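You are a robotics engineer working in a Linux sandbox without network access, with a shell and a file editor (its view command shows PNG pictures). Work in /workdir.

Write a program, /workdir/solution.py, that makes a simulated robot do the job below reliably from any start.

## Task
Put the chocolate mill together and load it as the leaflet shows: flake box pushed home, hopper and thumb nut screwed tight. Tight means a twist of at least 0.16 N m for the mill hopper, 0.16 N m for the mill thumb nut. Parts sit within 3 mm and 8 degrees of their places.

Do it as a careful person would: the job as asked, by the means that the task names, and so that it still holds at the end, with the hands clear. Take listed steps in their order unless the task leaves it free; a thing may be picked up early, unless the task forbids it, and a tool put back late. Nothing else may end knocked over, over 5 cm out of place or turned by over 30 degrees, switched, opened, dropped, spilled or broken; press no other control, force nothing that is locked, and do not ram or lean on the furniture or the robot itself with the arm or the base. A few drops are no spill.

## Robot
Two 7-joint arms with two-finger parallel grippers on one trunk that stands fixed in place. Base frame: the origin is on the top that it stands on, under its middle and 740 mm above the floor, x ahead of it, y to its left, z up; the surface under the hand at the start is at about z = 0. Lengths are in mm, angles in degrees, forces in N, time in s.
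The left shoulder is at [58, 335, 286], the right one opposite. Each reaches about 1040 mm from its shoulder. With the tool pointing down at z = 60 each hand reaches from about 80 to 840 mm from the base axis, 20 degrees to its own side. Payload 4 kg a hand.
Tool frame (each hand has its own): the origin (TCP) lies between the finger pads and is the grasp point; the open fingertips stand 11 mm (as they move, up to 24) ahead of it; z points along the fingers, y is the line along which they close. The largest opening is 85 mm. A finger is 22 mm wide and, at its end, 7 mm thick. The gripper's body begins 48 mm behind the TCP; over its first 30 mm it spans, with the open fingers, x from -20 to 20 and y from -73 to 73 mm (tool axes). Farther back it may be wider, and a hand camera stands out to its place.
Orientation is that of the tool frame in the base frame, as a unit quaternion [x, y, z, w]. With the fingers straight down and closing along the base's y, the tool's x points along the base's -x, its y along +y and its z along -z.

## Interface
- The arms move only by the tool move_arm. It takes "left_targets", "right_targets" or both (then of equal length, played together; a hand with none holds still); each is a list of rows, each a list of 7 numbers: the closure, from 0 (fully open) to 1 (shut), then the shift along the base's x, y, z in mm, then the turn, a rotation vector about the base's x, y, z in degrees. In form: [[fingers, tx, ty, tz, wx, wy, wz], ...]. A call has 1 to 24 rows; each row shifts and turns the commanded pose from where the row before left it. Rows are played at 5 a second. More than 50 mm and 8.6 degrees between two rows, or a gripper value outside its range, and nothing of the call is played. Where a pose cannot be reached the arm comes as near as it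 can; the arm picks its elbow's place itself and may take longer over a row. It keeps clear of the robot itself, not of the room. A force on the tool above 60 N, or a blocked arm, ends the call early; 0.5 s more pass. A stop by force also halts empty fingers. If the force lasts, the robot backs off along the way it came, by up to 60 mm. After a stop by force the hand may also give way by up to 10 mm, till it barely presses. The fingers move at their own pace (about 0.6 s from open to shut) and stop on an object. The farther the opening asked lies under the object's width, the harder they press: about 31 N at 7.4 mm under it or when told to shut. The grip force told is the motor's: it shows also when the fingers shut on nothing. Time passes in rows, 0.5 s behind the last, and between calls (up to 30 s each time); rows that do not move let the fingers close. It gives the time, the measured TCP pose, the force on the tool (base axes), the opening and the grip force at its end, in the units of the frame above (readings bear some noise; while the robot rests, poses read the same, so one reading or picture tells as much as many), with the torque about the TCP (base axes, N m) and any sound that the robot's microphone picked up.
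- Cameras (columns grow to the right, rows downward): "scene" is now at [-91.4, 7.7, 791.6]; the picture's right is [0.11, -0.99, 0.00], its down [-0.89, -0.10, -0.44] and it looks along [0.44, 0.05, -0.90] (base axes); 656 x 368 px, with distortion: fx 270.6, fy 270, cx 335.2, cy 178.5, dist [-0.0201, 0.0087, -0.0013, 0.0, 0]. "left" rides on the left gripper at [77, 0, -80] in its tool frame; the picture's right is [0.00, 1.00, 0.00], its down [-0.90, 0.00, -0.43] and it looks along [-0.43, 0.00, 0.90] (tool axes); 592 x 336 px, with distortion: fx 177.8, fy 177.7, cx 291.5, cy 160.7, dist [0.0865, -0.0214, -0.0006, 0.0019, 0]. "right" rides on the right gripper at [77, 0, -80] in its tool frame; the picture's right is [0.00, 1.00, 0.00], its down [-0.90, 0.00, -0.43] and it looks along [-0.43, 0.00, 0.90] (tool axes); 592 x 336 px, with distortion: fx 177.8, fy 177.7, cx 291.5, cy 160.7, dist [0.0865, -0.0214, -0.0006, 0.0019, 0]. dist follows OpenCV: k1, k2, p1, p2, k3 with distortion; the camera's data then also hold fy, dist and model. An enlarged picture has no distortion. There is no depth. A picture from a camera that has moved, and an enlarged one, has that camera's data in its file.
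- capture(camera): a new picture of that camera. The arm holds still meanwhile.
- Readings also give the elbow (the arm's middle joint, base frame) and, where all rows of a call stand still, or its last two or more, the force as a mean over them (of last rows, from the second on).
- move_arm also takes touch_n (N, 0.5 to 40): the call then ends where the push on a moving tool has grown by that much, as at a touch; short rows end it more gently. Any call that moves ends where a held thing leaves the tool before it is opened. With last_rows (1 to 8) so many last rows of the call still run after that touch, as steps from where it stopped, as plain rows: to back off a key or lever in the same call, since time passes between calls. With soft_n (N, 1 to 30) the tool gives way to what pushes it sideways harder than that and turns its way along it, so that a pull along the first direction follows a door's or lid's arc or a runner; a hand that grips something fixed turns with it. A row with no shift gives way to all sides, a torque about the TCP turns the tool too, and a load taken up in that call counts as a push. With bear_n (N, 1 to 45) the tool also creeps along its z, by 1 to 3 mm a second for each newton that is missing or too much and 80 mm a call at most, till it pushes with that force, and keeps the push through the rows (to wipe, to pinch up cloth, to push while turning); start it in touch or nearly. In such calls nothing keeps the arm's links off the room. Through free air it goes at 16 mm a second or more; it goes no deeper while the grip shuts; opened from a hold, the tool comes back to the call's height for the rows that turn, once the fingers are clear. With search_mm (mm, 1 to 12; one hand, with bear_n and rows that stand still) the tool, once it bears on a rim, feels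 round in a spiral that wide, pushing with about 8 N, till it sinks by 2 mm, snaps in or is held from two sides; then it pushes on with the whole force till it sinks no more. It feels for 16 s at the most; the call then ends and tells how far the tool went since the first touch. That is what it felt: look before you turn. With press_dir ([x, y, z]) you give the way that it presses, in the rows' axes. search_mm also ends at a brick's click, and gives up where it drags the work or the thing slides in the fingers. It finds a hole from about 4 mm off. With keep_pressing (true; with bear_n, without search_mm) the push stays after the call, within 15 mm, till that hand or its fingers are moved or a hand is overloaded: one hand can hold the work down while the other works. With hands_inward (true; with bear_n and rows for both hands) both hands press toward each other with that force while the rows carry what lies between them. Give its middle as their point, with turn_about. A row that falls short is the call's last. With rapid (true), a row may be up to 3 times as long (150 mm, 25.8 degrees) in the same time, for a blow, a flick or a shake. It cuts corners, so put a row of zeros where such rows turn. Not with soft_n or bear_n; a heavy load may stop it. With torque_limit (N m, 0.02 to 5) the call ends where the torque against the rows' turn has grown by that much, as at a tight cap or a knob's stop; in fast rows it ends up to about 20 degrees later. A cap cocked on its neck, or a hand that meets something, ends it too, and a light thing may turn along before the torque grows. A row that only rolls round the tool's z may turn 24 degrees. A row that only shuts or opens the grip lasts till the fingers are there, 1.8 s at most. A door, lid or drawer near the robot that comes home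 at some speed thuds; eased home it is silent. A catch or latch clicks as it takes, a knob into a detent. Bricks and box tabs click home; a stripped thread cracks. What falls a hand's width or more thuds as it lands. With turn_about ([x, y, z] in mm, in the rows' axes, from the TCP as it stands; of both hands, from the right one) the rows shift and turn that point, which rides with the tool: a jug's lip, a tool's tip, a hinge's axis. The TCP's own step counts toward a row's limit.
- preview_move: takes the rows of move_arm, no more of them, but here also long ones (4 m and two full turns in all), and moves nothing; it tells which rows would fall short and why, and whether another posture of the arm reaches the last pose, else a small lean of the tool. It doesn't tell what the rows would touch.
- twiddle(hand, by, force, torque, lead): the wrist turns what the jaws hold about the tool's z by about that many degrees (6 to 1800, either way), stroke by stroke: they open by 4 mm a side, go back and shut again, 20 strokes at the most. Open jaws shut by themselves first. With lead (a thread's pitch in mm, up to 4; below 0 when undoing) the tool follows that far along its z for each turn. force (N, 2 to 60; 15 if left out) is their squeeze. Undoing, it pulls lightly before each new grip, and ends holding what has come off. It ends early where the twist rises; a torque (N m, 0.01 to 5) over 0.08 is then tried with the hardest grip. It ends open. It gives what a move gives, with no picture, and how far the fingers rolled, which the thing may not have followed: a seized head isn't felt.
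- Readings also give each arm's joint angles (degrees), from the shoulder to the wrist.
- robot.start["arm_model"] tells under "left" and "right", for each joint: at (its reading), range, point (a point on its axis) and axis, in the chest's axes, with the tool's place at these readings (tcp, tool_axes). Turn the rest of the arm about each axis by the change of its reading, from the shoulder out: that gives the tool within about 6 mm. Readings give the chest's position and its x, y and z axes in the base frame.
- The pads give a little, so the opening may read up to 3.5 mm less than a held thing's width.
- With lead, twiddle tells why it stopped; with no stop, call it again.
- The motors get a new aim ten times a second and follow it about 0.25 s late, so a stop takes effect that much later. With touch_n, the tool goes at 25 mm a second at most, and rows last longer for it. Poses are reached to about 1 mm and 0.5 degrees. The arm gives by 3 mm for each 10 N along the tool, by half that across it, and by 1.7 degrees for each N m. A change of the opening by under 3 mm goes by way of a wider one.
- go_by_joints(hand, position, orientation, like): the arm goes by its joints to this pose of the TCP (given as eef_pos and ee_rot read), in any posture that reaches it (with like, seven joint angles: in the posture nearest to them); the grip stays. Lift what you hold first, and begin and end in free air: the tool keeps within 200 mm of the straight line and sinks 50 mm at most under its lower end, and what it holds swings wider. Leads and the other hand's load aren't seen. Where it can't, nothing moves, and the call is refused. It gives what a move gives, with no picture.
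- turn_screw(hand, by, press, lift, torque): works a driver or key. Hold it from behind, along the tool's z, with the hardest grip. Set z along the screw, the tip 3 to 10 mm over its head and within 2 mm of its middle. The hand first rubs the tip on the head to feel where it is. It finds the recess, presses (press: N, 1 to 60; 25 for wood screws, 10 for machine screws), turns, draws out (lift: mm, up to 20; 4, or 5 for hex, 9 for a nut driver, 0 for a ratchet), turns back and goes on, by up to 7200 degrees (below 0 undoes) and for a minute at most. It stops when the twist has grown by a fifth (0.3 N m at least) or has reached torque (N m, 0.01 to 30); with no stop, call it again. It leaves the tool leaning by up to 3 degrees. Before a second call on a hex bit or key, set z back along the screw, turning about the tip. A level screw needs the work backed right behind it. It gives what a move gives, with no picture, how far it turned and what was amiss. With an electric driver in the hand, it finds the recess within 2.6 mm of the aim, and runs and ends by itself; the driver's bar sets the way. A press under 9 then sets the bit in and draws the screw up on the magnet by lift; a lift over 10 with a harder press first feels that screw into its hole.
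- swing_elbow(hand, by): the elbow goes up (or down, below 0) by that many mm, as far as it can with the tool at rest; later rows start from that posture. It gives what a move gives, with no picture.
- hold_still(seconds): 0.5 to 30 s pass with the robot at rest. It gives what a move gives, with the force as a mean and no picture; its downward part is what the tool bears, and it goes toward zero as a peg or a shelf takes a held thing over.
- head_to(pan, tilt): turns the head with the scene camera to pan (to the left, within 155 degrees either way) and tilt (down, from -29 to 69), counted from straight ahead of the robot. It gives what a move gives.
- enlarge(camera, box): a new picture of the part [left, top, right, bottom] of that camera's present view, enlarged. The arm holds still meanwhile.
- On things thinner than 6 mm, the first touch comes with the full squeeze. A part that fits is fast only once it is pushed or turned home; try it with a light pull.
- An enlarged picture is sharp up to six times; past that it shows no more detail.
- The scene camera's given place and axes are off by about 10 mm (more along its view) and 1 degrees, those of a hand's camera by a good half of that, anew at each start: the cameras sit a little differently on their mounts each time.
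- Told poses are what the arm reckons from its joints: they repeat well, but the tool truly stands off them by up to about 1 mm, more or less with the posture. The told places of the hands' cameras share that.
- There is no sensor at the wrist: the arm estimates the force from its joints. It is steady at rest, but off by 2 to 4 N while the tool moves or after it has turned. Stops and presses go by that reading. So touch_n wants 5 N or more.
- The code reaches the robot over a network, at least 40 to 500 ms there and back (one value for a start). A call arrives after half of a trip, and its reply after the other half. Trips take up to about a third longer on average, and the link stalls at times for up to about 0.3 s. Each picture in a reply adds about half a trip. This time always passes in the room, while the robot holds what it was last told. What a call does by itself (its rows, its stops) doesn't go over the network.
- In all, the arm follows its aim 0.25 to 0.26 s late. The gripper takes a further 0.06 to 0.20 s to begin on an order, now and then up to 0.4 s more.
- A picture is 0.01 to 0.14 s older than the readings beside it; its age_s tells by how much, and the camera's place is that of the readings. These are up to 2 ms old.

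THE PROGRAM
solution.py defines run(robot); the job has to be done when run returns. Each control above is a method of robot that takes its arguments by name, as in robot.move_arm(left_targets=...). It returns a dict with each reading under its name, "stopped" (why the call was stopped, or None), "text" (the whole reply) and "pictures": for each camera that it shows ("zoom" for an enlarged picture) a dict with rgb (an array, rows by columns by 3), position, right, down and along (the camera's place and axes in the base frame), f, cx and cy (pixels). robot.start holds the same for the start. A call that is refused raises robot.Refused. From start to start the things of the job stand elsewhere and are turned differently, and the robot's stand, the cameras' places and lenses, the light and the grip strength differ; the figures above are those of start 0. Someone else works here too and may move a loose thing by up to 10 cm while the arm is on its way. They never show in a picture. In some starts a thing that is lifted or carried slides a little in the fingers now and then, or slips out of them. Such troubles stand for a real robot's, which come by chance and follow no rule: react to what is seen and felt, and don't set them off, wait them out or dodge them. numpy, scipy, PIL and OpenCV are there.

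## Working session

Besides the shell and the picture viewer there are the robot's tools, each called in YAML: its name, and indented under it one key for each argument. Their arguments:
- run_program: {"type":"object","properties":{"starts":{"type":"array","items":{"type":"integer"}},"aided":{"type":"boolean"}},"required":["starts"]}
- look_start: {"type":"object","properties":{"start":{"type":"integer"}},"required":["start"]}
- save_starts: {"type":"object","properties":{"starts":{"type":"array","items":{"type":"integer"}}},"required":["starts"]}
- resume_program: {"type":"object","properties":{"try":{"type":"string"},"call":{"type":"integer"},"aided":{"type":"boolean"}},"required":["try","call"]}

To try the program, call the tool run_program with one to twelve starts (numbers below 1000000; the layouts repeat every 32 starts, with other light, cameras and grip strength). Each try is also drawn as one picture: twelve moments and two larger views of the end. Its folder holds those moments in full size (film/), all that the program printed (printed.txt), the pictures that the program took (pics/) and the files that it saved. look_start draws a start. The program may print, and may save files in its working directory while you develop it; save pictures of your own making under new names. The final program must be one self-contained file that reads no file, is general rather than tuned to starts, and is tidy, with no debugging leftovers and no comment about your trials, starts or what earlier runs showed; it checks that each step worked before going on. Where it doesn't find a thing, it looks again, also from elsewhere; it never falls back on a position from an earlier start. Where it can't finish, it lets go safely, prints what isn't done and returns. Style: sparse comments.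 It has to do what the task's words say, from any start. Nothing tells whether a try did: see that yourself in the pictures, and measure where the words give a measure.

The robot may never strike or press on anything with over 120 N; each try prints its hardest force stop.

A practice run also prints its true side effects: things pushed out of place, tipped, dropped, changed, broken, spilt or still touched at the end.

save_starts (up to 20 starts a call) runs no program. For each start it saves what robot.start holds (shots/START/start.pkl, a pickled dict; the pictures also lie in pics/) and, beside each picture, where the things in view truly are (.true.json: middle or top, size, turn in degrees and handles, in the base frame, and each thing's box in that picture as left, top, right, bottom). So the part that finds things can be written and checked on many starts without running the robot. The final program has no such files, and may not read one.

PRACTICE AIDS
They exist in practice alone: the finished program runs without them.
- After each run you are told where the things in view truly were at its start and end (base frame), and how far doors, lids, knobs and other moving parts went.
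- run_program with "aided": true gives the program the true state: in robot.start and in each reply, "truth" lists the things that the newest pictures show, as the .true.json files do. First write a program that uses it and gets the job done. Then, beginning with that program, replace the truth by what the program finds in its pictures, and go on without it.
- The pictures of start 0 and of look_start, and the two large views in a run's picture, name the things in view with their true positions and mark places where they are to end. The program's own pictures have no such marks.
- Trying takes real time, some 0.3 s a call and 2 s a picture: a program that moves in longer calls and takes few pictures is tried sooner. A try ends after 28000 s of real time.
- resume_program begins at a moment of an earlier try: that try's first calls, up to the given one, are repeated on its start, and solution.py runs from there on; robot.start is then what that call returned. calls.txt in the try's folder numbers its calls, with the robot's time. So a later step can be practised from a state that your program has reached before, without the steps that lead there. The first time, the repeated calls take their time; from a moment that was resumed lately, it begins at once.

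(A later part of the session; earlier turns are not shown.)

View /workdir/tmp/a.png

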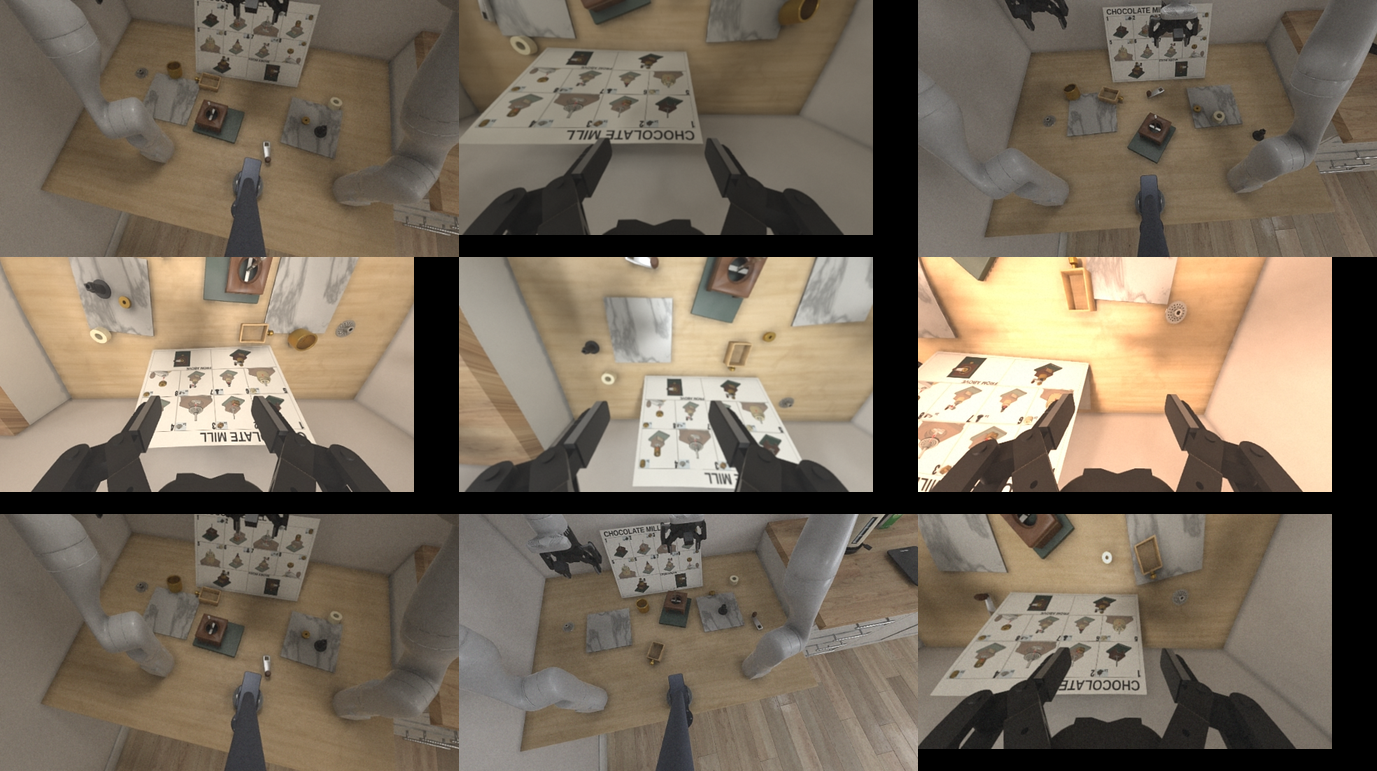

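```bash
cd /workdir && wc -l src/*.py && cat src/a_geom.py src/b_shapes.py src/c_parts.py
```

```text
    86 src/a_geom.py
   127 src/b_shapes.py
   209 src/c_parts.py
   192 src/d_view.py
   219 src/e_find.py
   179 src/f_arm.py
   192 src/g_room.py
   203 src/h_eyes.py
   331 src/i_job.py
   298 src/j_fit.py
  2036 total
"""Puts the chocolate mill together in the leaflet's order.

Parts are found by matching their edges in the pictures. Lengths are in mm and
angles in degrees; a pose is a 4 x 4 matrix.
"""
import collections
import contextlib
import copy
import functools
import itertools

import cv2
import numpy as np
from scipy import ndimage
from scipy.optimize import least_squares
from scipy.spatial.distance import cdist
from scipy.spatial.transform import Rotation

X, Y, Z = np.eye(3)


# ---------------------------------------------------------------- geometry

def pose(position=(0, 0, 0), rotation=None):
    result = np.eye(4)
    result[:3, 3] = position
    if rotation is not None:
        result[:3, :3] = rotation
    return result


def shift(x, y, z):
    return pose((x, y, z))


def turn(vector):
    return pose(rotation=cv2.Rodrigues(np.radians(np.asarray(vector, float)))[0])


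def turn_vector(frame):
    return Rotation.from_matrix(frame[:3, :3]).as_rotvec(degrees=True)


def inverse(frame):
    return pose(-frame[:3, :3].T @ frame[:3, 3], frame[:3, :3].T)


def apply(frame, points):
    return np.asarray(points, float) @ frame[:3, :3].T + frame[:3, 3]


def nudged(frame, step, vector=(0, 0, 0)):
    """The frame shifted, and turned about its own origin, in the parent's axes."""
    return pose(frame[:3, 3] + step, turn(vector)[:3, :3] @ frame[:3, :3])


def difference(start, end):
    """The shift and the turn that lead from one pose to another."""
    return np.r_[end[:3, 3] - start[:3, 3], turn_vector(end @ inverse(start))]


def close(first, second, distance, angle):
    change = difference(first, second)
    return length(change[:3]) < distance and length(change[3:]) < angle


def length(vector):
    return np.linalg.norm(vector, axis=-1)


def unit(vector):
    return vector / np.maximum(length(vector), 1e-9)[..., None]


def heading(vector):
    return float(np.degrees(np.arctan2(vector[1], vector[0])))


def angle_between(a, b):
    return float(np.degrees(np.arccos(np.clip(unit(a) @ unit(b), -1, 1))))


def wrapped(angle, period=360):
    return (angle + period / 2) % period - period / 2


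# ---------------------------------------------------------------- shapes

class Cone:
    """A cut cone about the z of its frame; rims tells which ends show an edge."""

    def __init__(self, r0, r1, z0, z1, rims=(1, 1), frame=None, hole=False, paint=None, count=40):
        self.r, self.z, self.rims, self.hole, self.paint = (r0, r1), (z0, z1), rims, hole, paint
        self.frame = np.eye(4) if frame is None else frame
        self.back = inverse(self.frame)
        angles = np.arange(count) * 2 * np.pi / count
        self.ring = np.stack([np.cos(angles), np.sin(angles), 0 * angles], 1)
        self.slope = (r1 - r0) / (z1 - z0)
        self.steps = max(1, round((z1 - z0) / 3))

    def depth(self, points):
        x, y, z = np.moveaxis(apply(self.back, points), -1, 0)
        side = np.hypot(x, y) - self.r[0] - self.slope * (z - self.z[0])
        ends = np.maximum(self.z[0] - z, z - self.z[1])
        return np.maximum(side, ends - 0.6 * self.hole)

    def line(self, outward):
        low, high = (outward * r + Z * z for r, z in zip(self.r, self.z))
        return segment(low, high, self.steps)

    def edges(self, eye):
        found = [(self.ring * r + Z * z, np.cross(Z, self.ring))
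                 for r, z, shown in zip(self.r, self.z, self.rims) if shown]
        x, y, z = apply(self.back, eye)
        graze = (self.r[0] + self.slope * (z - self.z[0])) / max(np.hypot(x, y), 1e-6)
        if abs(graze) < 1 and not self.hole:
            for angle in np.arctan2(y, x) + np.array([-1, 1]) * np.arccos(graze):
                found.append(self.line(X * np.cos(angle) + Y * np.sin(angle)))
        return [(apply(self.frame, p), d @ self.frame[:3, :3].T) for p, d in found]

    def skin(self):
        ring = self.ring[::2]
        found = [self.line(outward)[0] for outward in ring]
        found += [ring * r * k + Z * z for r, z in zip(self.r, self.z) for k in (0.6, 0.75, 0.92, 1)]
        return apply(self.frame, np.concatenate(found))


class Prism:
    """A convex outline, given anticlockwise, drawn out along z."""

    def __init__(self, outline, z0, z1, rims=(1, 1), hole=False, paint=None, spacing=3.0, posts=True):
        self.corners = np.c_[np.array(outline, float), np.zeros(len(outline))]
        self.z, self.rims, self.hole, self.paint, self.posts = (z0, z1), rims, hole, paint, posts
        self.sides = np.roll(self.corners, -1, 0) - self.corners
        self.normals = unit(np.cross(self.sides, Z))
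        self.offsets = (self.normals * self.corners).sum(1)
        self.steps = [max(1, round(size / spacing)) for size in (*length(self.sides), z1 - z0)]

    def depth(self, points):
        side = (points @ self.normals.T - self.offsets).max(-1)
        ends = np.maximum(self.z[0] - points[..., 2], points[..., 2] - self.z[1])
        return np.maximum(side, ends - 0.6 * self.hole)

    def edges(self, eye):
        found = [segment(corner + Z * z, corner + side + Z * z, steps)
                 for z, shown in zip(self.z, self.rims) if shown
                 for corner, side, steps in zip(self.corners, self.sides, self.steps)]
        facing = self.normals @ eye > self.offsets
        for corner, outline in zip(self.corners, facing != np.roll(facing, 1)):
            if outline and self.posts and not self.hole:
                found.append(segment(corner + Z * self.z[0], corner + Z * self.z[1], self.steps[-1]))
        return found

    def skin(self):
        ring = np.concatenate([self.corners] + [segment(c, c + s, (n + 1) // 2)[0]
                                                for c, s, n in zip(self.corners, self.sides, self.steps)])
        middle = self.corners.mean(0)
        found = [ring + Z * z for z in np.linspace(*self.z, self.steps[-1] // 2 + 2)]
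        found += [middle + (ring - middle) * k + Z * z for z in self.z for k in (0.3, 0.6, 0.8, 0.92)]
        return np.concatenate(found)


def segment(start, end, steps):
    share = (np.arange(steps)[:, None] + 0.7) / (steps + 0.4)
    return start + share * (end - start), np.tile(unit(end - start), (steps, 1))


def block(x0, x1, y0, y1, z0, z1, **options):
    return Prism([(x0, y0), (x1, y0), (x1, y1), (x0, y1)], z0, z1, **options)


class Shape:
    """Solids and holes; a hole is cut from all that is listed before it. Edges are soft over so many mm."""

    def __init__(self, *pieces, soft=0.25):
        self.pieces, self.soft = pieces, soft
        skins = [piece.skin() for piece in pieces]
        paints = np.concatenate([[piece.paint or ""] * len(skin) for piece, skin in zip(pieces, skins)])
        skin = np.concatenate(skins)
        outside = np.abs(self.depth(skin)) < 0.2
        self.skin, self.paints = skin[outside], paints[outside]
        self.low, self.high = self.skin.min(0), self.skin.max(0)
        self.middle = (self.low + self.high) / 2
        self.radius = float(length(self.skin - self.middle).max())

    def depth(self, points):
        """About the distance from the surface; below zero inside."""
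        result = np.full(points.shape[:-1], 1e3)
        for piece in self.pieces:
            own = piece.depth(points)
            result = np.maximum(result, -own) if piece.hole else np.minimum(result, own)
        return result

    def shows(self, points, eye):
        reach = np.r_[0.7, 1.5, 2.5, np.linspace(4, 1.6 * self.radius, 16)]
        rays = points[:, None] + unit(eye - points)[:, None] * reach[:, None]
        return self.depth(rays).min(1) > -0.15

    def hides(self, points, eye):
        """Whether it stands between the eye and these points of something else."""
        toward = unit(eye - points)
        nearest = ((self.middle - points) * toward).sum(-1, keepdims=True)
        reach = np.maximum(nearest + np.linspace(-1, 1, 28) * self.radius, 3)
        return self.depth(points[..., None, :] + toward[..., None, :] * reach[..., None]).min(-1) < 0.7

    def edges(self, eye, stride=1):
        """Points and directions of the edges that show from the eye."""
        found = [edge for piece in self.pieces for edge in piece.edges(eye)]
        points, directions = (np.concatenate(column)[::stride] for column in zip(*found))
        keep = (np.abs(self.depth(points)) < 0.25) & self.shows(points, eye)
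        return points[keep], directions[keep]


# ---------------------------------------------------------------- the things

UPRIGHT, DOWN = np.eye(4), turn(X * 180)
MOUNT = shift(77, 0, -80) @ turn(Y * -25.47) @ turn(Z * 90)
PALM = 48

# Heights and depths in the base's own frame: z is the spindle, the drawer opens to -y.
DECK, HOUSING_FRONT, HOUSING_TOP, HOPPER_RIM, SPINDLE_TIP = 16, -47, 70, 112, 153
BOX_HALF, BOX_KNOB_END, BOX_KNOB_HEIGHT, CRANK_THROW = 39, -61, 19.3, 61.3


def fingertip(width):
    """How far the fingertips stand ahead of the TCP at that opening."""
    return float(np.sqrt(57.15 ** 2 - (width / 2 - 4.9) ** 2)) - 32.5


def slid(held, width, aside, outward, tilt):
    """A part's pose in the tool's frame after it has slid and turned between the pads."""
    pinch = fingertip(width) - 6
    return shift(aside, 0, pinch + outward) @ turn(Y * tilt) @ shift(0, 0, -pinch) @ held


@functools.cache
def hand_model(width):
    """The hand's shape at an opening of whole mm, and points all over it."""
    half, tip, knuckles = width / 2, fingertip(width), 65 + width / 10
    pieces = [block(-20, 20, -45, 45, -78, -PALM, spacing=5), block(-14, 14, -knuckles, knuckles, -95, -55, spacing=5),
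              block(-38, 38, -40, 40, -142, -78, spacing=8), block(57, 108, -22, 22, -120, -69, spacing=5),
              block(-78, 44, -46, 46, -190, -140, spacing=8)]
    for reach, inner, outer, back, front in ((11, 0, 7.5, 38, 0), (8, 0, 15, 45, 16), (19.5, 0, 16, 60, 37),
                                             (14, 8, 33, 62, 43)):
        pieces += [block(-reach, reach, *sorted((side * (half + inner), side * (half + outer))),
                         tip - back, tip - front, spacing=3.5) for side in (-1, 1)]
    for side in (-1, 1):
        pieces.append(block(-19.5, 19.5, *sorted((side * (6 + 0.45 * half), side * (48 + 0.6 * half))),
                            -55, tip - 60, spacing=5))
    shape = Shape(*pieces)
    cells = np.round(shape.skin / np.where(shape.skin[:, 2:] > -20, 3, 8))
    return shape, shape.skin[np.unique(cells, axis=0, return_index=True)[1]]


class Grip:
    """A way to hold a part: the tool's pose in the part's frame, and the opening."""

    def __init__(self, width, point, spin, pitch, reach, roll=0, drawback=0):
        self.width, self.drawback = width, drawback + abs(pitch) / 15 - reach / 10
        self.frame = (pose(point) @ turn(Z * spin) @ DOWN @ turn(X * roll) @ turn(Y * pitch)
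                      @ shift(0, 0, reach - fingertip(width)))

    def suits(self, shape):
        """Whether the hand comes in and shuts without meeting the rest of the part."""
        states = ((self.width + 2.5, 0), (self.width + 13, 0), (self.width + 13, 12), (self.width + 13, 25))
        return all(shape.depth(apply(self.frame, hand_model(round(width))[1] - Z * back)).min() > 0.5
                   for width, back in states)


def top_grips(width, point, lowest, spins, pitches=(0,)):
    """Grips from above that leave the part bare below the given height."""
    return [Grip(width, point, spin, pitch,
                 (point[2] - lowest - 11 * abs(np.sin(np.radians(pitch)))) / np.cos(np.radians(pitch)))
            for pitch in pitches for spin in spins]


def side_grips(width, point, spins, reaches):
    """Grips from all round, to stand a part up or bring it within reach."""
    return [Grip(width, point, spin, pitch, reach)
            for pitch in range(-150, 151, 15) for spin in spins for reach in reaches]


def end_grips(width, point, spins, reaches):
    """Grips that close along the part's z, to move it while it lies on its side."""
    return [Grip(width, point, spin, 0, reach, roll, 4) for spin in spins for roll in (-90, 90) for reach in reaches]


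class Thing:
    """A thing on the table; frame is its pose, once it has been found.

    It looks the same again after a turn by period (0: round), may also lie on its rests, and is let go
    slack mm before its seat because the hand can't follow it further.
    """

    def __init__(self, name, shape, paint, period=360, seat=None, rests=(), grips=(), spare_grips=(),
                 slack=0, thread=0, lead=0):
        self.name, self.shape, self.paint, self.period = name, shape, paint, period
        self.seat, self.rests, self.grips, self.spare_grips = seat, rests, grips, spare_grips
        self.slack, self.thread, self.lead = slack, thread, lead
        self.frame, self.last_seen, self.fitted = None, None, False

    @property
    def middle(self):
        return apply(self.frame, self.shape.middle)

    @property
    def is_loose(self):
        return self.seat is not None and not self.fitted

    @property
    def foot(self):
        return apply(self.frame, self.shape.skin)[:, 2].min()

    def sway(self, held, width):
        """Points in the tool's frame that it may get to by sliding and turning between the fingers."""
        return np.concatenate([apply(slid(held, width, 0, 12, tilt), self.shape.skin[::23])
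                               for tilt in range(-90, 91, 30)])

    def sag(self, tool, held, width):
        """How much lower it may come to hang."""
        return apply(tool @ held, self.shape.skin[::23])[:, 2].min() - apply(tool, self.sway(held, width))[:, 2].min()

    def lose(self):
        self.frame, self.last_seen = None, self.middle


def make_base():
    return Thing("base", Shape(
        block(-47, 47, -47, 47, 61.5, 69, rims=(0, 1), posts=False, spacing=4, paint="brown"),
        Cone(28.7, 28.7, 61.5, 69, hole=True),
        block(-47, 47, -47, 47, 54, 61.5, rims=(1, 0), posts=False, spacing=4, paint="brown"),
        Cone(21.9, 21.9, 54, 61.5, rims=(0, 1), hole=True),
        block(-44, -30, -44, 44, 14.5, 54, rims=(1, 0), spacing=5),
        block(30, 44, -44, 44, 14.5, 54, rims=(1, 0), spacing=5),
        block(-31, 31, 36, 44, 14.5, 54, rims=(1, 0), posts=False, spacing=5),
        block(-65, 65, -105, 60, 0, 14.5, spacing=5, paint="green"),
        block(-22, 22, -4, 4, 56, 60.5, rims=(0, 1), posts=False),
        Cone(4, 4, 60.5, 150, rims=(0, 0)),
        Cone(3, 3, 150, SPINDLE_TIP, rims=(0, 1), count=16)), "green")


def make_parts():
    """The parts in the leaflet's order, each with its seat on the base."""
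    round_spins = range(0, 360, 15)
    lying, flipped = turn(X * 90), turn(X * 180)
    pull, knob = shift(0, -BOX_HALF, BOX_KNOB_HEIGHT) @ lying, shift(CRANK_THROW, 0, 0)
    box = Thing("flake box", Shape(
        block(-28.2, 28.2, -38.4, 38.4, 0, 35, paint="beech"),
        block(-24.1, 24.1, -35.3, 35.3, 4, 35, rims=(0, 1), hole=True),
        Cone(4.8, 4.8, 0, 10.8, (0, 0), pull),
        Cone(8.7, 8.7, 10.8, 18.6, (1, 0), pull, paint="brass", count=20),
        Cone(8.7, 6, 18.6, 21.9, (0, 1), pull, paint="brass", count=20), soft=0.8),
        "brass", 360, shift(0, -3.5, DECK), (turn(Y * 90), turn(Y * -90), turn(X * -90), flipped),
        top_grips(57, (0, -24, 25), 14, [-90], (0, -10, -20, 10)) + top_grips(57, (0, -24, 25), 12, [90], (30, 40))
        + [Grip(17.4, (0, -54, BOX_KNOB_HEIGHT), spin, pitch, 7, roll, 6)
           for spin in (-90, 90) for pitch in (0, 12, -12) for roll in range(-60, 61, 15)],
        [grip for y in (-20, 0, 20) for grip in side_grips(57, (0, y, 20), (-90, 90), [7])]
        + [Grip(17.4, (0, -54, BOX_KNOB_HEIGHT), spin, pitch, 7, roll, 6)
           for spin in (-90, 90) for pitch in range(-60, 61, 20) for roll in range(-180, 180, 15)], 45)
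    disc = Thing("grating disc", Shape(
        Cone(26.8, 26.8, 0, 2, rims=(0, 1), paint="steel", count=56),
        Cone(8.9, 8.9, 2, 17.4, paint="steel", count=24),
        Cone(4.55, 4.55, 0, 17.4, hole=True, count=16)),
        "steel", 0, shift(0, 0, 62), (turn(X * 138), flipped),
        top_grips(17.8, (0, 0, 14), 8, round_spins),
        side_grips(17.8, (0, 0, 12), round_spins, [4]) + side_grips(54, (0, 0, 1), round_spins, [6]), 14)
    hopper = Thing("hopper", Shape(
        Cone(29.45, 29.45, 10.3, 47.5, paint="brass"),
        Cone(27.5, 27.5, 0.4, 10.3, rims=(1, 0), paint="brass"),
        Cone(23.95, 23.95, 0.4, 47.5, hole=True), soft=0.4),
        "brass", 0, shift(0, 0, 64.5), (lying, flipped),
        top_grips(59, (0, 0, 41), 33, round_spins),
        side_grips(59, (0, 0, 32), round_spins, (12, 5)) + end_grips(47, (0, 0, 24), round_spins, [-16]),
        thread=5.5, lead=2.5)
    wheel = Thing("chocolate wheel", Shape(
        Cone(22.6, 22.6, 1.4, 25.35, paint="cream"),
        Cone(21.2, 22.6, 0, 1.4, rims=(0, 0)),
        Cone(10.4, 10.4, 0, 1.4, rims=(0, 0), hole=True),
        Cone(10.4, 10.4, 1.4, 25.35, hole=True, count=28)),
        "cream", 0, shift(0, 0, 64), (lying,),
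        top_grips(45.2, (0, 0, 23), 17, round_spins),
        side_grips(45.2, (0, 0, 17), round_spins, (9, 4)) + end_grips(25.4, (0, 0, 12.7), round_spins, [-6]), 33)
    plate = Thing("press plate", Shape(
        Cone(22.75, 22.75, 0.2, 4.35, paint="black"),
        Cone(12, 12, 4.35, 39.5, rims=(0, 1), paint="black", count=24),
        block(-7.15, 7.15, -7.15, 7.15, 39.5, 50.75, spacing=2, paint="black"),
        Cone(4.45, 4.45, 0, 50.75, hole=True, count=16)),
        "black", 90, shift(0, 0, 90.4), (turn(X * 107),),
        top_grips(14.4, (0, 0, 46), 40.5, range(0, 360, 90)),
        side_grips(24, (0, 0, 27), round_spins, (10, 5)))
    crank = Thing("crank", Shape(
        Prism([(-12.9, -12.9), (12.6, -12.9), (65, -7.5), (68, -3), (68, 3), (65, 7.5), (12.6, 12.9), (-12.9, 12.9)],
              0.2, 11.8, paint="steel"),
        block(-7.8, 7.8, -7.8, 7.8, 0.2, 11.8, hole=True, spacing=2),
        Cone(4.8, 4.8, 11.8, 20.5, (0, 0), knob),
        Cone(9.6, 11, 20.5, 35.3, (1, 0), knob, paint="brown", count=24),
        Cone(11, 7, 35.3, 43, (0, 1), knob, paint="brown", count=20)),
        "brown", 360, shift(0, 0, 131), (turn(X * 86), turn(X * -86), turn(Y * 155)),
        top_grips(26, (3, 0, 7), 2.5, (0, 180)),
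        side_grips(22, (CRANK_THROW, 0, 30), round_spins, (8, 5))
        + side_grips(26, (3, 0, 6), (0, 180), [4])
        + end_grips(11.6, (33, 0, 6), (-20, 0, 20, 160, 180, 200), (4, -1)))
    nut = Thing("thumb nut", Shape(
        Cone(15, 15, 4.2, 15.15, paint="brass"),
        Cone(10, 10, 0, 4.2, rims=(0, 0)),
        Cone(4.35, 4.35, 0, 15.15, rims=(0, 1), hole=True, count=20)),
        "brass", 0, shift(0, 0, 143.3), (lying, flipped),
        top_grips(30, (0, 0, 11), 5, round_spins),
        side_grips(30, (0, 0, 9.7), round_spins, (3, 0, -1.5)) + end_grips(15.2, (0, 0, 7.6), round_spins, (3, -2)),
        thread=8, lead=1.25)
    return box, disc, hopper, wheel, plate, crank, nut


TABLE_WIDTH, TABLE_DEPTH, COUNTER_HEIGHT, COUNTER_FREE = 1200, 830, 180, 140
PASSAGE = Shape(block(-34, 34, -156, -45, DECK - 1, 80, spacing=30), block(-55, 55, -145, -45, 26, 80, spacing=30))
BOARD = Shape(block(-100, 100, -100, 100, 0, 8, spacing=8))
LEAFLET = Shape(block(-210, 210, 0, 297, -40, 0, rims=(0, 1), posts=False, spacing=12, paint="grey"))
LEAFLET_LEAN = turn(Z * -90) @ turn(X * 63)
TRUNK = Shape(Cone(52, 52, 0, 60), block(-60, 72, -28, 28, 0, 140, spacing=30),
              block(-160, 30, -35, 35, 0, 850, spacing=90))
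```

```bash
cd /workdir && cat src/d_view.py src/e_find.py
```

```text
# ---------------------------------------------------------------- pictures

# The range of each paint's tones, counted from those of the table's wood.
PAINTS = {
    "wood": ((-1.2, -0.05, -0.07), (0.5, 0.05, 0.09)),
    "grey": ((-1.0, -0.26, -0.32), (0.7, -0.15, -0.19)),
    "steel": ((-0.6, -0.28, -0.34), (0.8, -0.11, -0.15)),
    "black": ((-1.8, -0.28, -0.36), (-0.5, -0.10, -0.16)),
    "green": ((-1.2, -0.52, -0.28), (-0.1, -0.27, -0.12)),
    "brown": ((-1.1, 0.08, -0.17), (-0.25, 0.32, 0.0)),
    "brass": ((-1.2, 0.04, 0.24), (0.3, 0.36, 0.75)),
    "beech": ((-1.0, 0.04, 0.03), (0.3, 0.18, 0.18)),
    "cream": ((-0.3, -0.20, -0.14), (0.7, -0.06, 0.03)),
}
PAINT_SLACK = np.float32([0.12, 0.025, 0.03])


class View:
    """A picture as tones (brightness and two colour ratios, all logarithmic), with its camera."""

    def __init__(self, picture, frame=None, wood=(0, 0, 0), hidden=None):
        self.rgb = np.asarray(picture["rgb"])
        self.f, self.centre = float(picture["f"]), np.array([picture["cx"], picture["cy"]], float)
        self.bend = np.array(picture.get("dist", (0, 0))[:2], float)
        self.frame = camera_frame(picture) if frame is None else frame
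        self.wood, self.hidden = np.float32(wood), hidden
        self.size = np.array(self.rgb.shape[1::-1])
        red, green, blue = cv2.split(np.log(cv2.GaussianBlur(self.rgb.astype(np.float32), (0, 0), 0.7) + 14))
        self.tones = cv2.merge([(red + green + blue) / 3, 2 * (red - green), 1.5 * (green - blue)]) - self.wood

    def grain(self):
        """The contrast that plain surfaces show."""
        smooth = cv2.blur(self.tones, (1, 4))
        return float(np.percentile(length(smooth[::2, 2::2] - smooth[::2, :-2:2]), 40))

    def around(self, point, radius, scale):
        """The part of the picture round a point, at so many pixels for one mm at most."""
        middle, half = self.project(point), 1.2 * radius * self.scale(point)
        low = np.clip(middle - half, 0, self.size - 16).astype(int)
        high = np.clip(middle + half, low + 16, self.size).astype(int)
        zoom = min(1.0, max(scale / self.scale(point), 12 / (high - low).min()))
        rgb = cv2.resize(self.rgb[low[1]:high[1], low[0]:high[0]], None, fx=zoom, fy=zoom,
                         interpolation=cv2.INTER_AREA)
        cx, cy = (self.centre - low + 0.5) * zoom - 0.5
        return View(dict(rgb=rgb, f=self.f * zoom, cx=cx, cy=cy, dist=self.bend), self.frame, self.wood, self.hidden)

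    def past(self, things):
        """The same picture, leaving out what these things hide."""
        posed = [(thing.shape, inverse(thing.frame)) for thing in things]
        view = copy.copy(self)
        view.hidden = lambda points, eye: np.any(
            [self.hidden(points, eye)] + [shape.hides(apply(back, points), apply(back, eye)) for shape, back in posed], 0)
        return view

    def ray(self, pixel):
        bent = (np.asarray(pixel, float) - self.centre) / self.f
        flat = bent
        for _ in range(4):
            flat = bent / (1 + self.bend[0] * (flat @ flat) + self.bend[1] * (flat @ flat) ** 2)
        return self.frame[:3, :3] @ np.r_[flat, 1]

    def point_at(self, pixel, height):
        ray = self.ray(pixel)
        return self.frame[:3, 3] + ray * (height - self.frame[2, 3]) / min(ray[2], -0.05)

    def project(self, points):
        local = apply(inverse(self.frame), points)
        flat = local[..., :2] / np.maximum(local[..., 2:], 1)
        if self.bend.any():
            square = np.minimum((flat ** 2).sum(-1, keepdims=True), 3.5)
            flat = flat * (1 + self.bend[0] * square + self.bend[1] * square ** 2)
        return flat * self.f + self.centre

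    def covers(self, points, margin=3):
        pixels = self.project(points)
        inside = ((pixels > margin) & (pixels < self.size - 1 - margin)).all(-1)
        return inside if self.hidden is None else inside & ~self.hidden(points, self.frame[:3, 3])

    def scale(self, point):
        """Pixels for one mm at that point."""
        return self.f / max((point - self.frame[:3, 3]) @ self.frame[:3, 2], 20)

    def sample(self, pixels, image=None):
        image = self.tones if image is None else image
        flat = pixels.reshape(len(pixels), -1, 2).astype(np.float32)
        values = cv2.remap(image, flat, None, cv2.INTER_LINEAR, borderMode=cv2.BORDER_REPLICATE)
        return values.reshape(pixels.shape[:-1] + image.shape[2:])


def likeness(tones, paint):
    low, high = np.float32(PAINTS[paint])
    beyond = np.maximum(np.maximum(low - tones, tones - high), 0) / PAINT_SLACK
    return np.exp(-0.5 * (beyond ** 2).sum(-1))


def wood_tone(picture, spots):
    """The tone of the wood among those spots of the table."""
    view = View(picture)
    tones = view.sample(view.project(spots[view.covers(spots)]))
    return np.median(tones[tones[:, 2] > np.percentile(tones[:, 2], [5, 85]).mean()], 0)


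def camera_frame(picture):
    axes = np.stack([picture[name] for name in ("right", "down", "along")], 1)
    return pose(picture["position"], Rotation.from_matrix(axes).as_matrix())


class Trace:
    """How strong the picture's edges are across each edge of a posed shape."""

    def __init__(self, shape, frame, view, reach):
        points, directions = shape.edges(apply(inverse(frame), view.frame[:3, 3]))
        points, directions = apply(frame, points), directions @ frame[:3, :3].T
        along = view.project(points + 0.1 * directions) - view.project(points)
        self.scale = view.scale(apply(frame, shape.middle))
        keep = view.covers(points) & (length(along) > 0.025 * self.scale)
        self.share = float(keep.mean())
        self.points, along = points[keep], unit(along[keep])
        if len(self.points) < 8:
            self.points = self.points[:0]
            return
        self.pixels = view.project(self.points)
        self.across = along[:, ::-1] * (1, -1)
        self.pull = np.stack([((view.project(self.points + 0.1 * axis) - self.pixels) * self.across).sum(1)
                              for axis in (X, Y, Z)], 1) * 10 / self.scale
        stride = max(0.5, reach * self.scale / 14)
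        count = int(max(reach * self.scale, 2.5) / stride) + 1
        gap = max(1, round(max(1.0, shape.soft * self.scale) / stride))
        offsets = np.arange(-count - gap, count + gap + 1) * stride
        spread = np.linspace(-1, 1, 5) * max(1.5, 1.1 * self.scale)
        grid = (self.pixels[:, None, None] + self.across[:, None, None] * offsets[:, None, None]
                + along[:, None, None] * spread[:, None])
        tones = view.sample(grid).mean(2)
        self.contrast = length(tones[:, 2 * gap:] - tones[:, :-2 * gap])
        self.offsets = offsets[gap:-gap] / self.scale
        floor = max(0.02, 2.2 * view.grain)
        self.weight = (self.contrast ** 2 / (self.contrast ** 2 + floor ** 2)) ** 2 * np.sqrt(
            self.contrast / np.maximum(self.contrast.max(1, keepdims=True), 1e-6))
        peak = ndimage.maximum_filter1d(self.contrast, 2 * gap + 1, axis=1)
        self.weight *= (self.contrast / np.maximum(peak, 1e-6)) ** 4

    def match(self, moved, blur):
        """Where the nearest strong edge lies for each point, and how sure that is."""
        blur = max(blur, 0.7 / self.scale)
        weight = self.weight * np.exp(-0.5 * ((self.offsets - moved[:, None]) / blur) ** 2)
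        return weight @ self.offsets / (weight.sum(1) + 1e-9), weight.max(1)


def fit(shape, frame, view, blurs, give, home=None):
    """Moves a posed shape onto the picture's edges.

    give tells how far it may stray from home: mm along, then degrees about, the base frame's axes.
    """
    home = frame if home is None else home
    stiff = np.diag(1 / np.array(give, float) ** 2)
    for blur in blurs:
        trace = Trace(shape, frame, view, 3 * blur)
        if not len(trace.points):
            break
        slopes = np.c_[trace.pull, np.radians(np.cross(trace.points - frame[:3, 3], trace.pull))]
        strayed, step = difference(home, frame), np.zeros(6)
        for _ in range(6):
            aim, sure = trace.match(slopes @ step, blur)
            weighted = slopes.T * sure / (8 * blur ** 2)
            step = np.linalg.solve(weighted @ slopes + stiff, weighted @ aim - stiff @ strayed)
        frame = nudged(frame, step[:3], step[3:])
    return frame


def reconcile(shape, sightings, mount):
    """The pose on the table and the camera's mount that agree best with all sightings, and the mm left over.

    A sighting is the tool's pose, the view, and the shape's pose in that view.
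    """
    rays = []
    for tool, view, frame in sightings:
        points = Trace(shape, frame, view, 1).points
        rays.append((tool, apply(inverse(frame), points), apply(inverse(view.frame), points)))

    def unpack(values):
        return shift(*values[:2], 0) @ turn(Z * values[2]), nudged(mount, values[3:6], values[6:])

    def misses(values):
        placed, mounted = unpack(values)
        return np.concatenate([np.cross(apply(inverse(tool @ mounted) @ placed, points), unit(seen))
                               for tool, points, seen in rays]).ravel()

    result = least_squares(misses, np.r_[frame[:2, 3], heading(frame[:3, 0]), np.zeros(6)])
    return *unpack(result.x), float(np.sqrt(3 * np.mean(result.fun ** 2)))


# ---------------------------------------------------------------- finding things

def edge_maps(view):
    """For eight directions, how clearly an edge runs across it at each pixel."""
    dx, dy = (cv2.Sobel(view.tones, cv2.CV_32F, *order, scale=0.25) for order in ((1, 0), (0, 1)))
    xx, xy, yy = (dx * dx).sum(-1), (dx * dy).sum(-1), (dy * dy).sum(-1)
    floor = max(0.04 ** 2, 6 * float(np.percentile(xx + yy, 30)))
    maps = []
    for angle in np.arange(8) * np.pi / 8:
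        cos, sin = float(np.cos(angle)), float(np.sin(angle))
        power = cos * cos * xx + 2 * cos * sin * xy + sin * sin * yy
        clear = cv2.GaussianBlur(power / (power + floor) * (power / (xx + yy + 1e-9)) ** 3, (0, 0), 0.8)
        maps.append(clear - 0.5 * cv2.GaussianBlur(clear, (0, 0), 4))
    return maps


def turnings(thing):
    """The ways it may stand: upright, or leaning on an edge."""
    spins = [turn(Z * spin) for spin in np.arange(0, thing.period or 1, 7.5 if thing.period == 360 else 22.5)]
    if thing.seat is None:
        return spins
    leans = ([turn(axis * 11) for axis in (X, -X, Y, -Y)] if thing.period == 360 else
             [turn(apply(turn(Z * way), X * lean)) for lean in (14, 29) for way in range(0, 360, 40)])
    return [spin @ lean for spin in spins for lean in [np.eye(4), *leans]]


def levelled(frame):
    """The frame with its z set upright."""
    return nudged(frame, 0, unit(np.cross(frame[:3, 2], Z)) * angle_between(frame[:3, 2], Z))


def grounded(frame):
    """The frame set flat on the table."""
    return shift(*frame[:2, 3], 0) @ turn(Z * heading(frame[:3, 0]))


def settle(shape, frame, view):
    """Slides a pose along the line of sight till it rests on the table or a board, and fits it there."""
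    flat = angle_between(frame[:3, 2], Z) < 3.2
    for blur in (0.8, 0.5, 0.35):
        frame = levelled(frame) if flat else frame
        foot, sight = apply(frame, shape.skin)[:, 2].min(), apply(frame, shape.middle) - view.frame[:3, 3]
        if foot < BOARD.high[2] + 5:
            frame = nudged(frame, sight / sight[2] * (BOARD.high[2] * (foot > BOARD.middle[2]) - foot))
        frame = fit(shape, frame, view, [blur], (5, 5, 0.03, *[0.01 if flat else 3] * 2, 5))
    return frame


def painted(shape, frame, eye):
    """Some of the points that show from the eye, for each paint."""
    found = {}
    for paint in sorted(set(shape.paints) - {""}):
        points = shape.skin[shape.paints == paint]
        points = points[::len(points) // 45 | 1]
        points = points[shape.shows(points, apply(inverse(frame), eye))]
        if len(points) > 3:
            found[paint] = apply(frame, points + 0.12 * (points.mean(0) - points))
    return found


def paint_match(shape, frame, view):
    shares = []
    for paint, points in painted(shape, frame, view.frame[:3, 3]).items():
        points = points[view.covers(points)]
        if len(points) > 3:
            shares.append(likeness(view.sample(view.project(points)), paint).mean())
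    return float(np.mean(shares)) if shares else 0.0


class Sighting:
    """How well a picture bears out a posed shape: from 0 to 1 by its edges, and in all as quality."""

    def __init__(self, shape, frame, view):
        self.frame, self.edges, self.quality, self.merit = frame, 0.0, 0.0, -np.inf
        trace = Trace(shape, frame, view, 4)
        if len(trace.points):
            apart = (trace.pixels[:, None] - trace.pixels) / trace.scale
            same_line = ((length(apart) < 5) & (np.abs((apart * trace.across).sum(-1)) < 1.2)
                         & (np.abs(trace.across @ trace.across.T) > 0.7))
            extent = 1 / same_line.sum(1)
            self.edges = float(np.average(trace.match(np.zeros(len(extent)), 0.6)[1], weights=extent))
            self.quality = self.edges * min(1, 0.2 + 1.6 * paint_match(shape, frame, view)) * min(1, trace.share / 0.6)
            # Of two poses that fit equally well, the one that explains more edges has more merit.
            self.merit = (self.quality - 0.4) * extent.sum()


def best_of(sightings):
    return max(sightings, key=lambda sighting: sighting.merit)


def search(thing, view, near, reach, turns, ground=4.0, keep=6):
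    """The best sighting of the thing within reach of a point."""
    shape, eye = thing.shape, view.frame[:3, 3]
    small = view.around(near, reach + shape.radius, 34 / shape.radius)
    paints = sorted(set(shape.paints) - {""})
    span = int(reach * small.scale(near)) + 1
    maps = np.pad(np.array(edge_maps(small) + [likeness(small.tones, paint) for paint in paints], np.float32),
                  ((0, 0), (2 * span, 2 * span), (2 * span, 2 * span)))
    windows = np.lib.stride_tricks.sliding_window_view(maps, (2 * span + 1,) * 2, axis=(1, 2))

    def tally(layers, pixels):
        column, row = np.clip(np.round(pixels).astype(int) + span, 0, small.size + 2 * span - 1).T
        return windows[layers, row, column].mean(0)

    guesses = []
    for turning in turns:
        centred = turning @ pose(-shape.middle)
        height = ground - apply(centred, shape.skin[::3])[:, 2].min()
        frame = pose(small.point_at(small.project(near), height)) @ centred
        points, directions = shape.edges(apply(inverse(frame), eye), 2)
        pixels = small.project(apply(frame, points))
        along = small.project(apply(frame, points + directions)) - pixels
        score = tally(np.round(np.arctan2(along[:, 0], -along[:, 1]) * 8 / np.pi).astype(int) % 8, pixels)
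        for paint, spots in painted(shape, frame, eye).items():
            score = score + 0.25 / len(paints) * tally(8 + paints.index(paint), small.project(spots))
        row, column = np.unravel_index(score.argmax(), score.shape)
        middle = small.point_at(small.project(near) + (column - span, row - span), height)
        guesses.append((score.max(), pose(middle) @ centred))
    guesses.sort(key=lambda guess: -guess[0])
    coarse = shape.radius / 22
    give = (30, 30, 8, *((8, 8, 10) if thing.seat is not None else (1, 1, 10)))
    fits = [fit(shape, frame, view, (coarse, coarse, 0.6 * coarse, 0.8, 0.5), give) for _, frame in guesses[:keep]]
    return best_of(Sighting(shape, frame, view) for frame in fits)


def hints(thing, view):
    """Pixels where the thing's paint gathers; steel also has to be dotted with holes."""
    scale = view.scale(view.point_at(view.size / 2, 0))
    size = min(12.0, thing.shape.radius / 3) if thing.period != 360 or thing.seat is None else 6.0
    clue = likeness(cv2.GaussianBlur(view.tones, (0, 0), 1.0), thing.paint)
    if thing.paint == "steel":
        kernel = cv2.getStructuringElement(cv2.MORPH_ELLIPSE, (2 * int(2 * scale + 1) + 1,) * 2)
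        clue = clue * np.clip(cv2.morphologyEx(view.tones[..., 0], cv2.MORPH_BLACKHAT, kernel) * 12 - 0.3, 0.1, 4)
    clue = cv2.GaussianBlur(clue, (0, 0), max(1.0, size * scale))
    clue = clue + np.linspace(0, 1e-3, clue.size).reshape(clue.shape)  # breaks ties
    rows, columns = np.nonzero((clue == ndimage.maximum_filter(clue, int(40 * scale) | 1)) & (clue > 0.12))
    order = np.argsort(-clue[rows, columns])
    return list(zip(columns[order], rows[order]))


class Plan:
    """The table from above: where wood shows, and where something grey."""

    CELL = 5.0

    def __init__(self, view):
        self.view = view
        xs, ys = np.arange(-150, 1100, self.CELL), np.arange(-1000, 1000, self.CELL)
        self.points = np.stack(np.meshgrid(xs, ys, [0.0], indexing="ij"), -1)[:, :, 0]
        seen = view.covers(self.points.reshape(-1, 3)).reshape(len(xs), len(ys))
        tones = view.sample(view.project(self.points))
        self.wood, self.grey = (np.float32(likeness(tones, paint) * seen) for paint in ("wood", "grey"))

    def walls(self, skews):
        """The table's right, left and far edges, as outward normals and offsets."""
        wood = ndimage.binary_opening(cv2.blur(self.wood, (3, 3)) > 0.6, iterations=2)
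        spots, offsets = self.points[wood & (self.points[..., 0] > 0)], np.arange(200, 1100, self.CELL)
        unlikely = (np.maximum(np.abs(offsets + offsets[:, None] - TABLE_WIDTH) - 30, 0) / 8) ** 2

        def ending(points, normal):
            counts = np.histogram(points @ normal, np.arange(180, 1160, self.CELL))[0]
            sums = np.convolve(counts, np.ones(4), "valid")
            return (sums[:-9] - sums[5:-4] - 2 * sums[9:])[:len(offsets)]

        found = []
        for skew in skews:
            ahead, left, _ = turn(Z * skew)[:3, :3].T
            sides = ending(spots, -left)[:, None] + ending(spots, left) - unlikely
            to_right, to_left = offsets[list(np.unravel_index(sides.argmax(), sides.shape))]
            far = ending(spots[(spots @ left < to_left) & (spots @ left > -to_right)], ahead)
            found.append((sides.max() + far.max(), [(-left, to_right), (left, to_left), (ahead, offsets[far.argmax()])]))
        return max(found, key=lambda entry: entry[0])[1]

    def find(self, patches, spins, allowed):
        """Where grey (weight above zero) and wooden patches fit best: the score and the pose."""
        half = int(np.abs([patch[:4] for patch in patches]).max() * 1.42 / self.CELL)
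        steps = np.arange(-half, half + 1) * self.CELL
        grid = np.stack(np.meshgrid(steps, steps, [0.0], indexing="ij"), -1)[:, :, 0]
        best = (-1.0, None)
        for spin in spins:
            x, y, _ = np.moveaxis(apply(turn(Z * -spin), grid), -1, 0)
            masks = [(x > x0) & (x <= x1) & (y > y0) & (y <= y1) for x0, x1, y0, y1, _ in patches]
            kernel = sum(mask * patch[4] / mask.sum() for mask, patch in zip(masks, patches))
            score = cv2.filter2D(self.grey - self.wood, -1, np.float32(kernel), borderType=cv2.BORDER_CONSTANT)
            cell = np.unravel_index(np.where(allowed, score, -1).argmax(), score.shape)
            if score[cell] > best[0]:
                best = (score[cell], pose(self.points[cell]) @ turn(Z * spin))
        return best

    def leaflet(self, walls):
        inside = np.min([offset - self.points @ normal for normal, offset in walls], 0)
        patches = [(0, 70, -205, 205, 0.4), (-30, 0, -210, 210, -0.3),
                   (0, 50, 230, 270, -0.15), (0, 50, -270, -230, -0.15)]
        foot = self.find(patches, heading(walls[2][0]) + np.arange(-20, 21, 2), inside > 100)[1]
        return fit(LEAFLET, foot @ LEAFLET_LEAN, self.view, (12, 8, 5, 3), (20, 20, 0.5, 0.2, 0.2, 3))

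    def fixtures(self):
        """The walls and the leaflet. The far wall is the one before which the leaflet stands."""
        skew, found = heading(self.walls(np.arange(-60, 60, 0.5))[2][0]), []
        for way in (skew + more for more in (0, -90, 90) if abs(skew + more) < 100):
            walls = self.walls([way])
            leaflet = self.leaflet(walls)
            score = (0.3 + Sighting(LEAFLET, leaflet, self.view).edges) * paint_match(LEAFLET, leaflet, self.view)
            found.append((score - abs(way) / 900, walls, leaflet))
        return max(found, key=lambda entry: entry[0])[1:]

    def boards(self, allowed):
        patches = [(-100, 100, -100, 100, 0.6), (100, 120, -100, 100, -0.1), (-120, -100, -100, 100, -0.1),
                   (-100, 100, 100, 120, -0.1), (-100, 100, -120, -100, -0.1)]
        found = []
        while len(found) < 4:
            score, board = self.find(patches, range(0, 90, 3), allowed)
            if score < 0.33:
                break
            found.append(fit(BOARD, board, self.view, (6, 4, 2.5, 2), (10, 10, 0.5, 0.2, 0.2, 3)))
            allowed = allowed & (length(self.points - board[:3, 3]) > 195)
        return found
```

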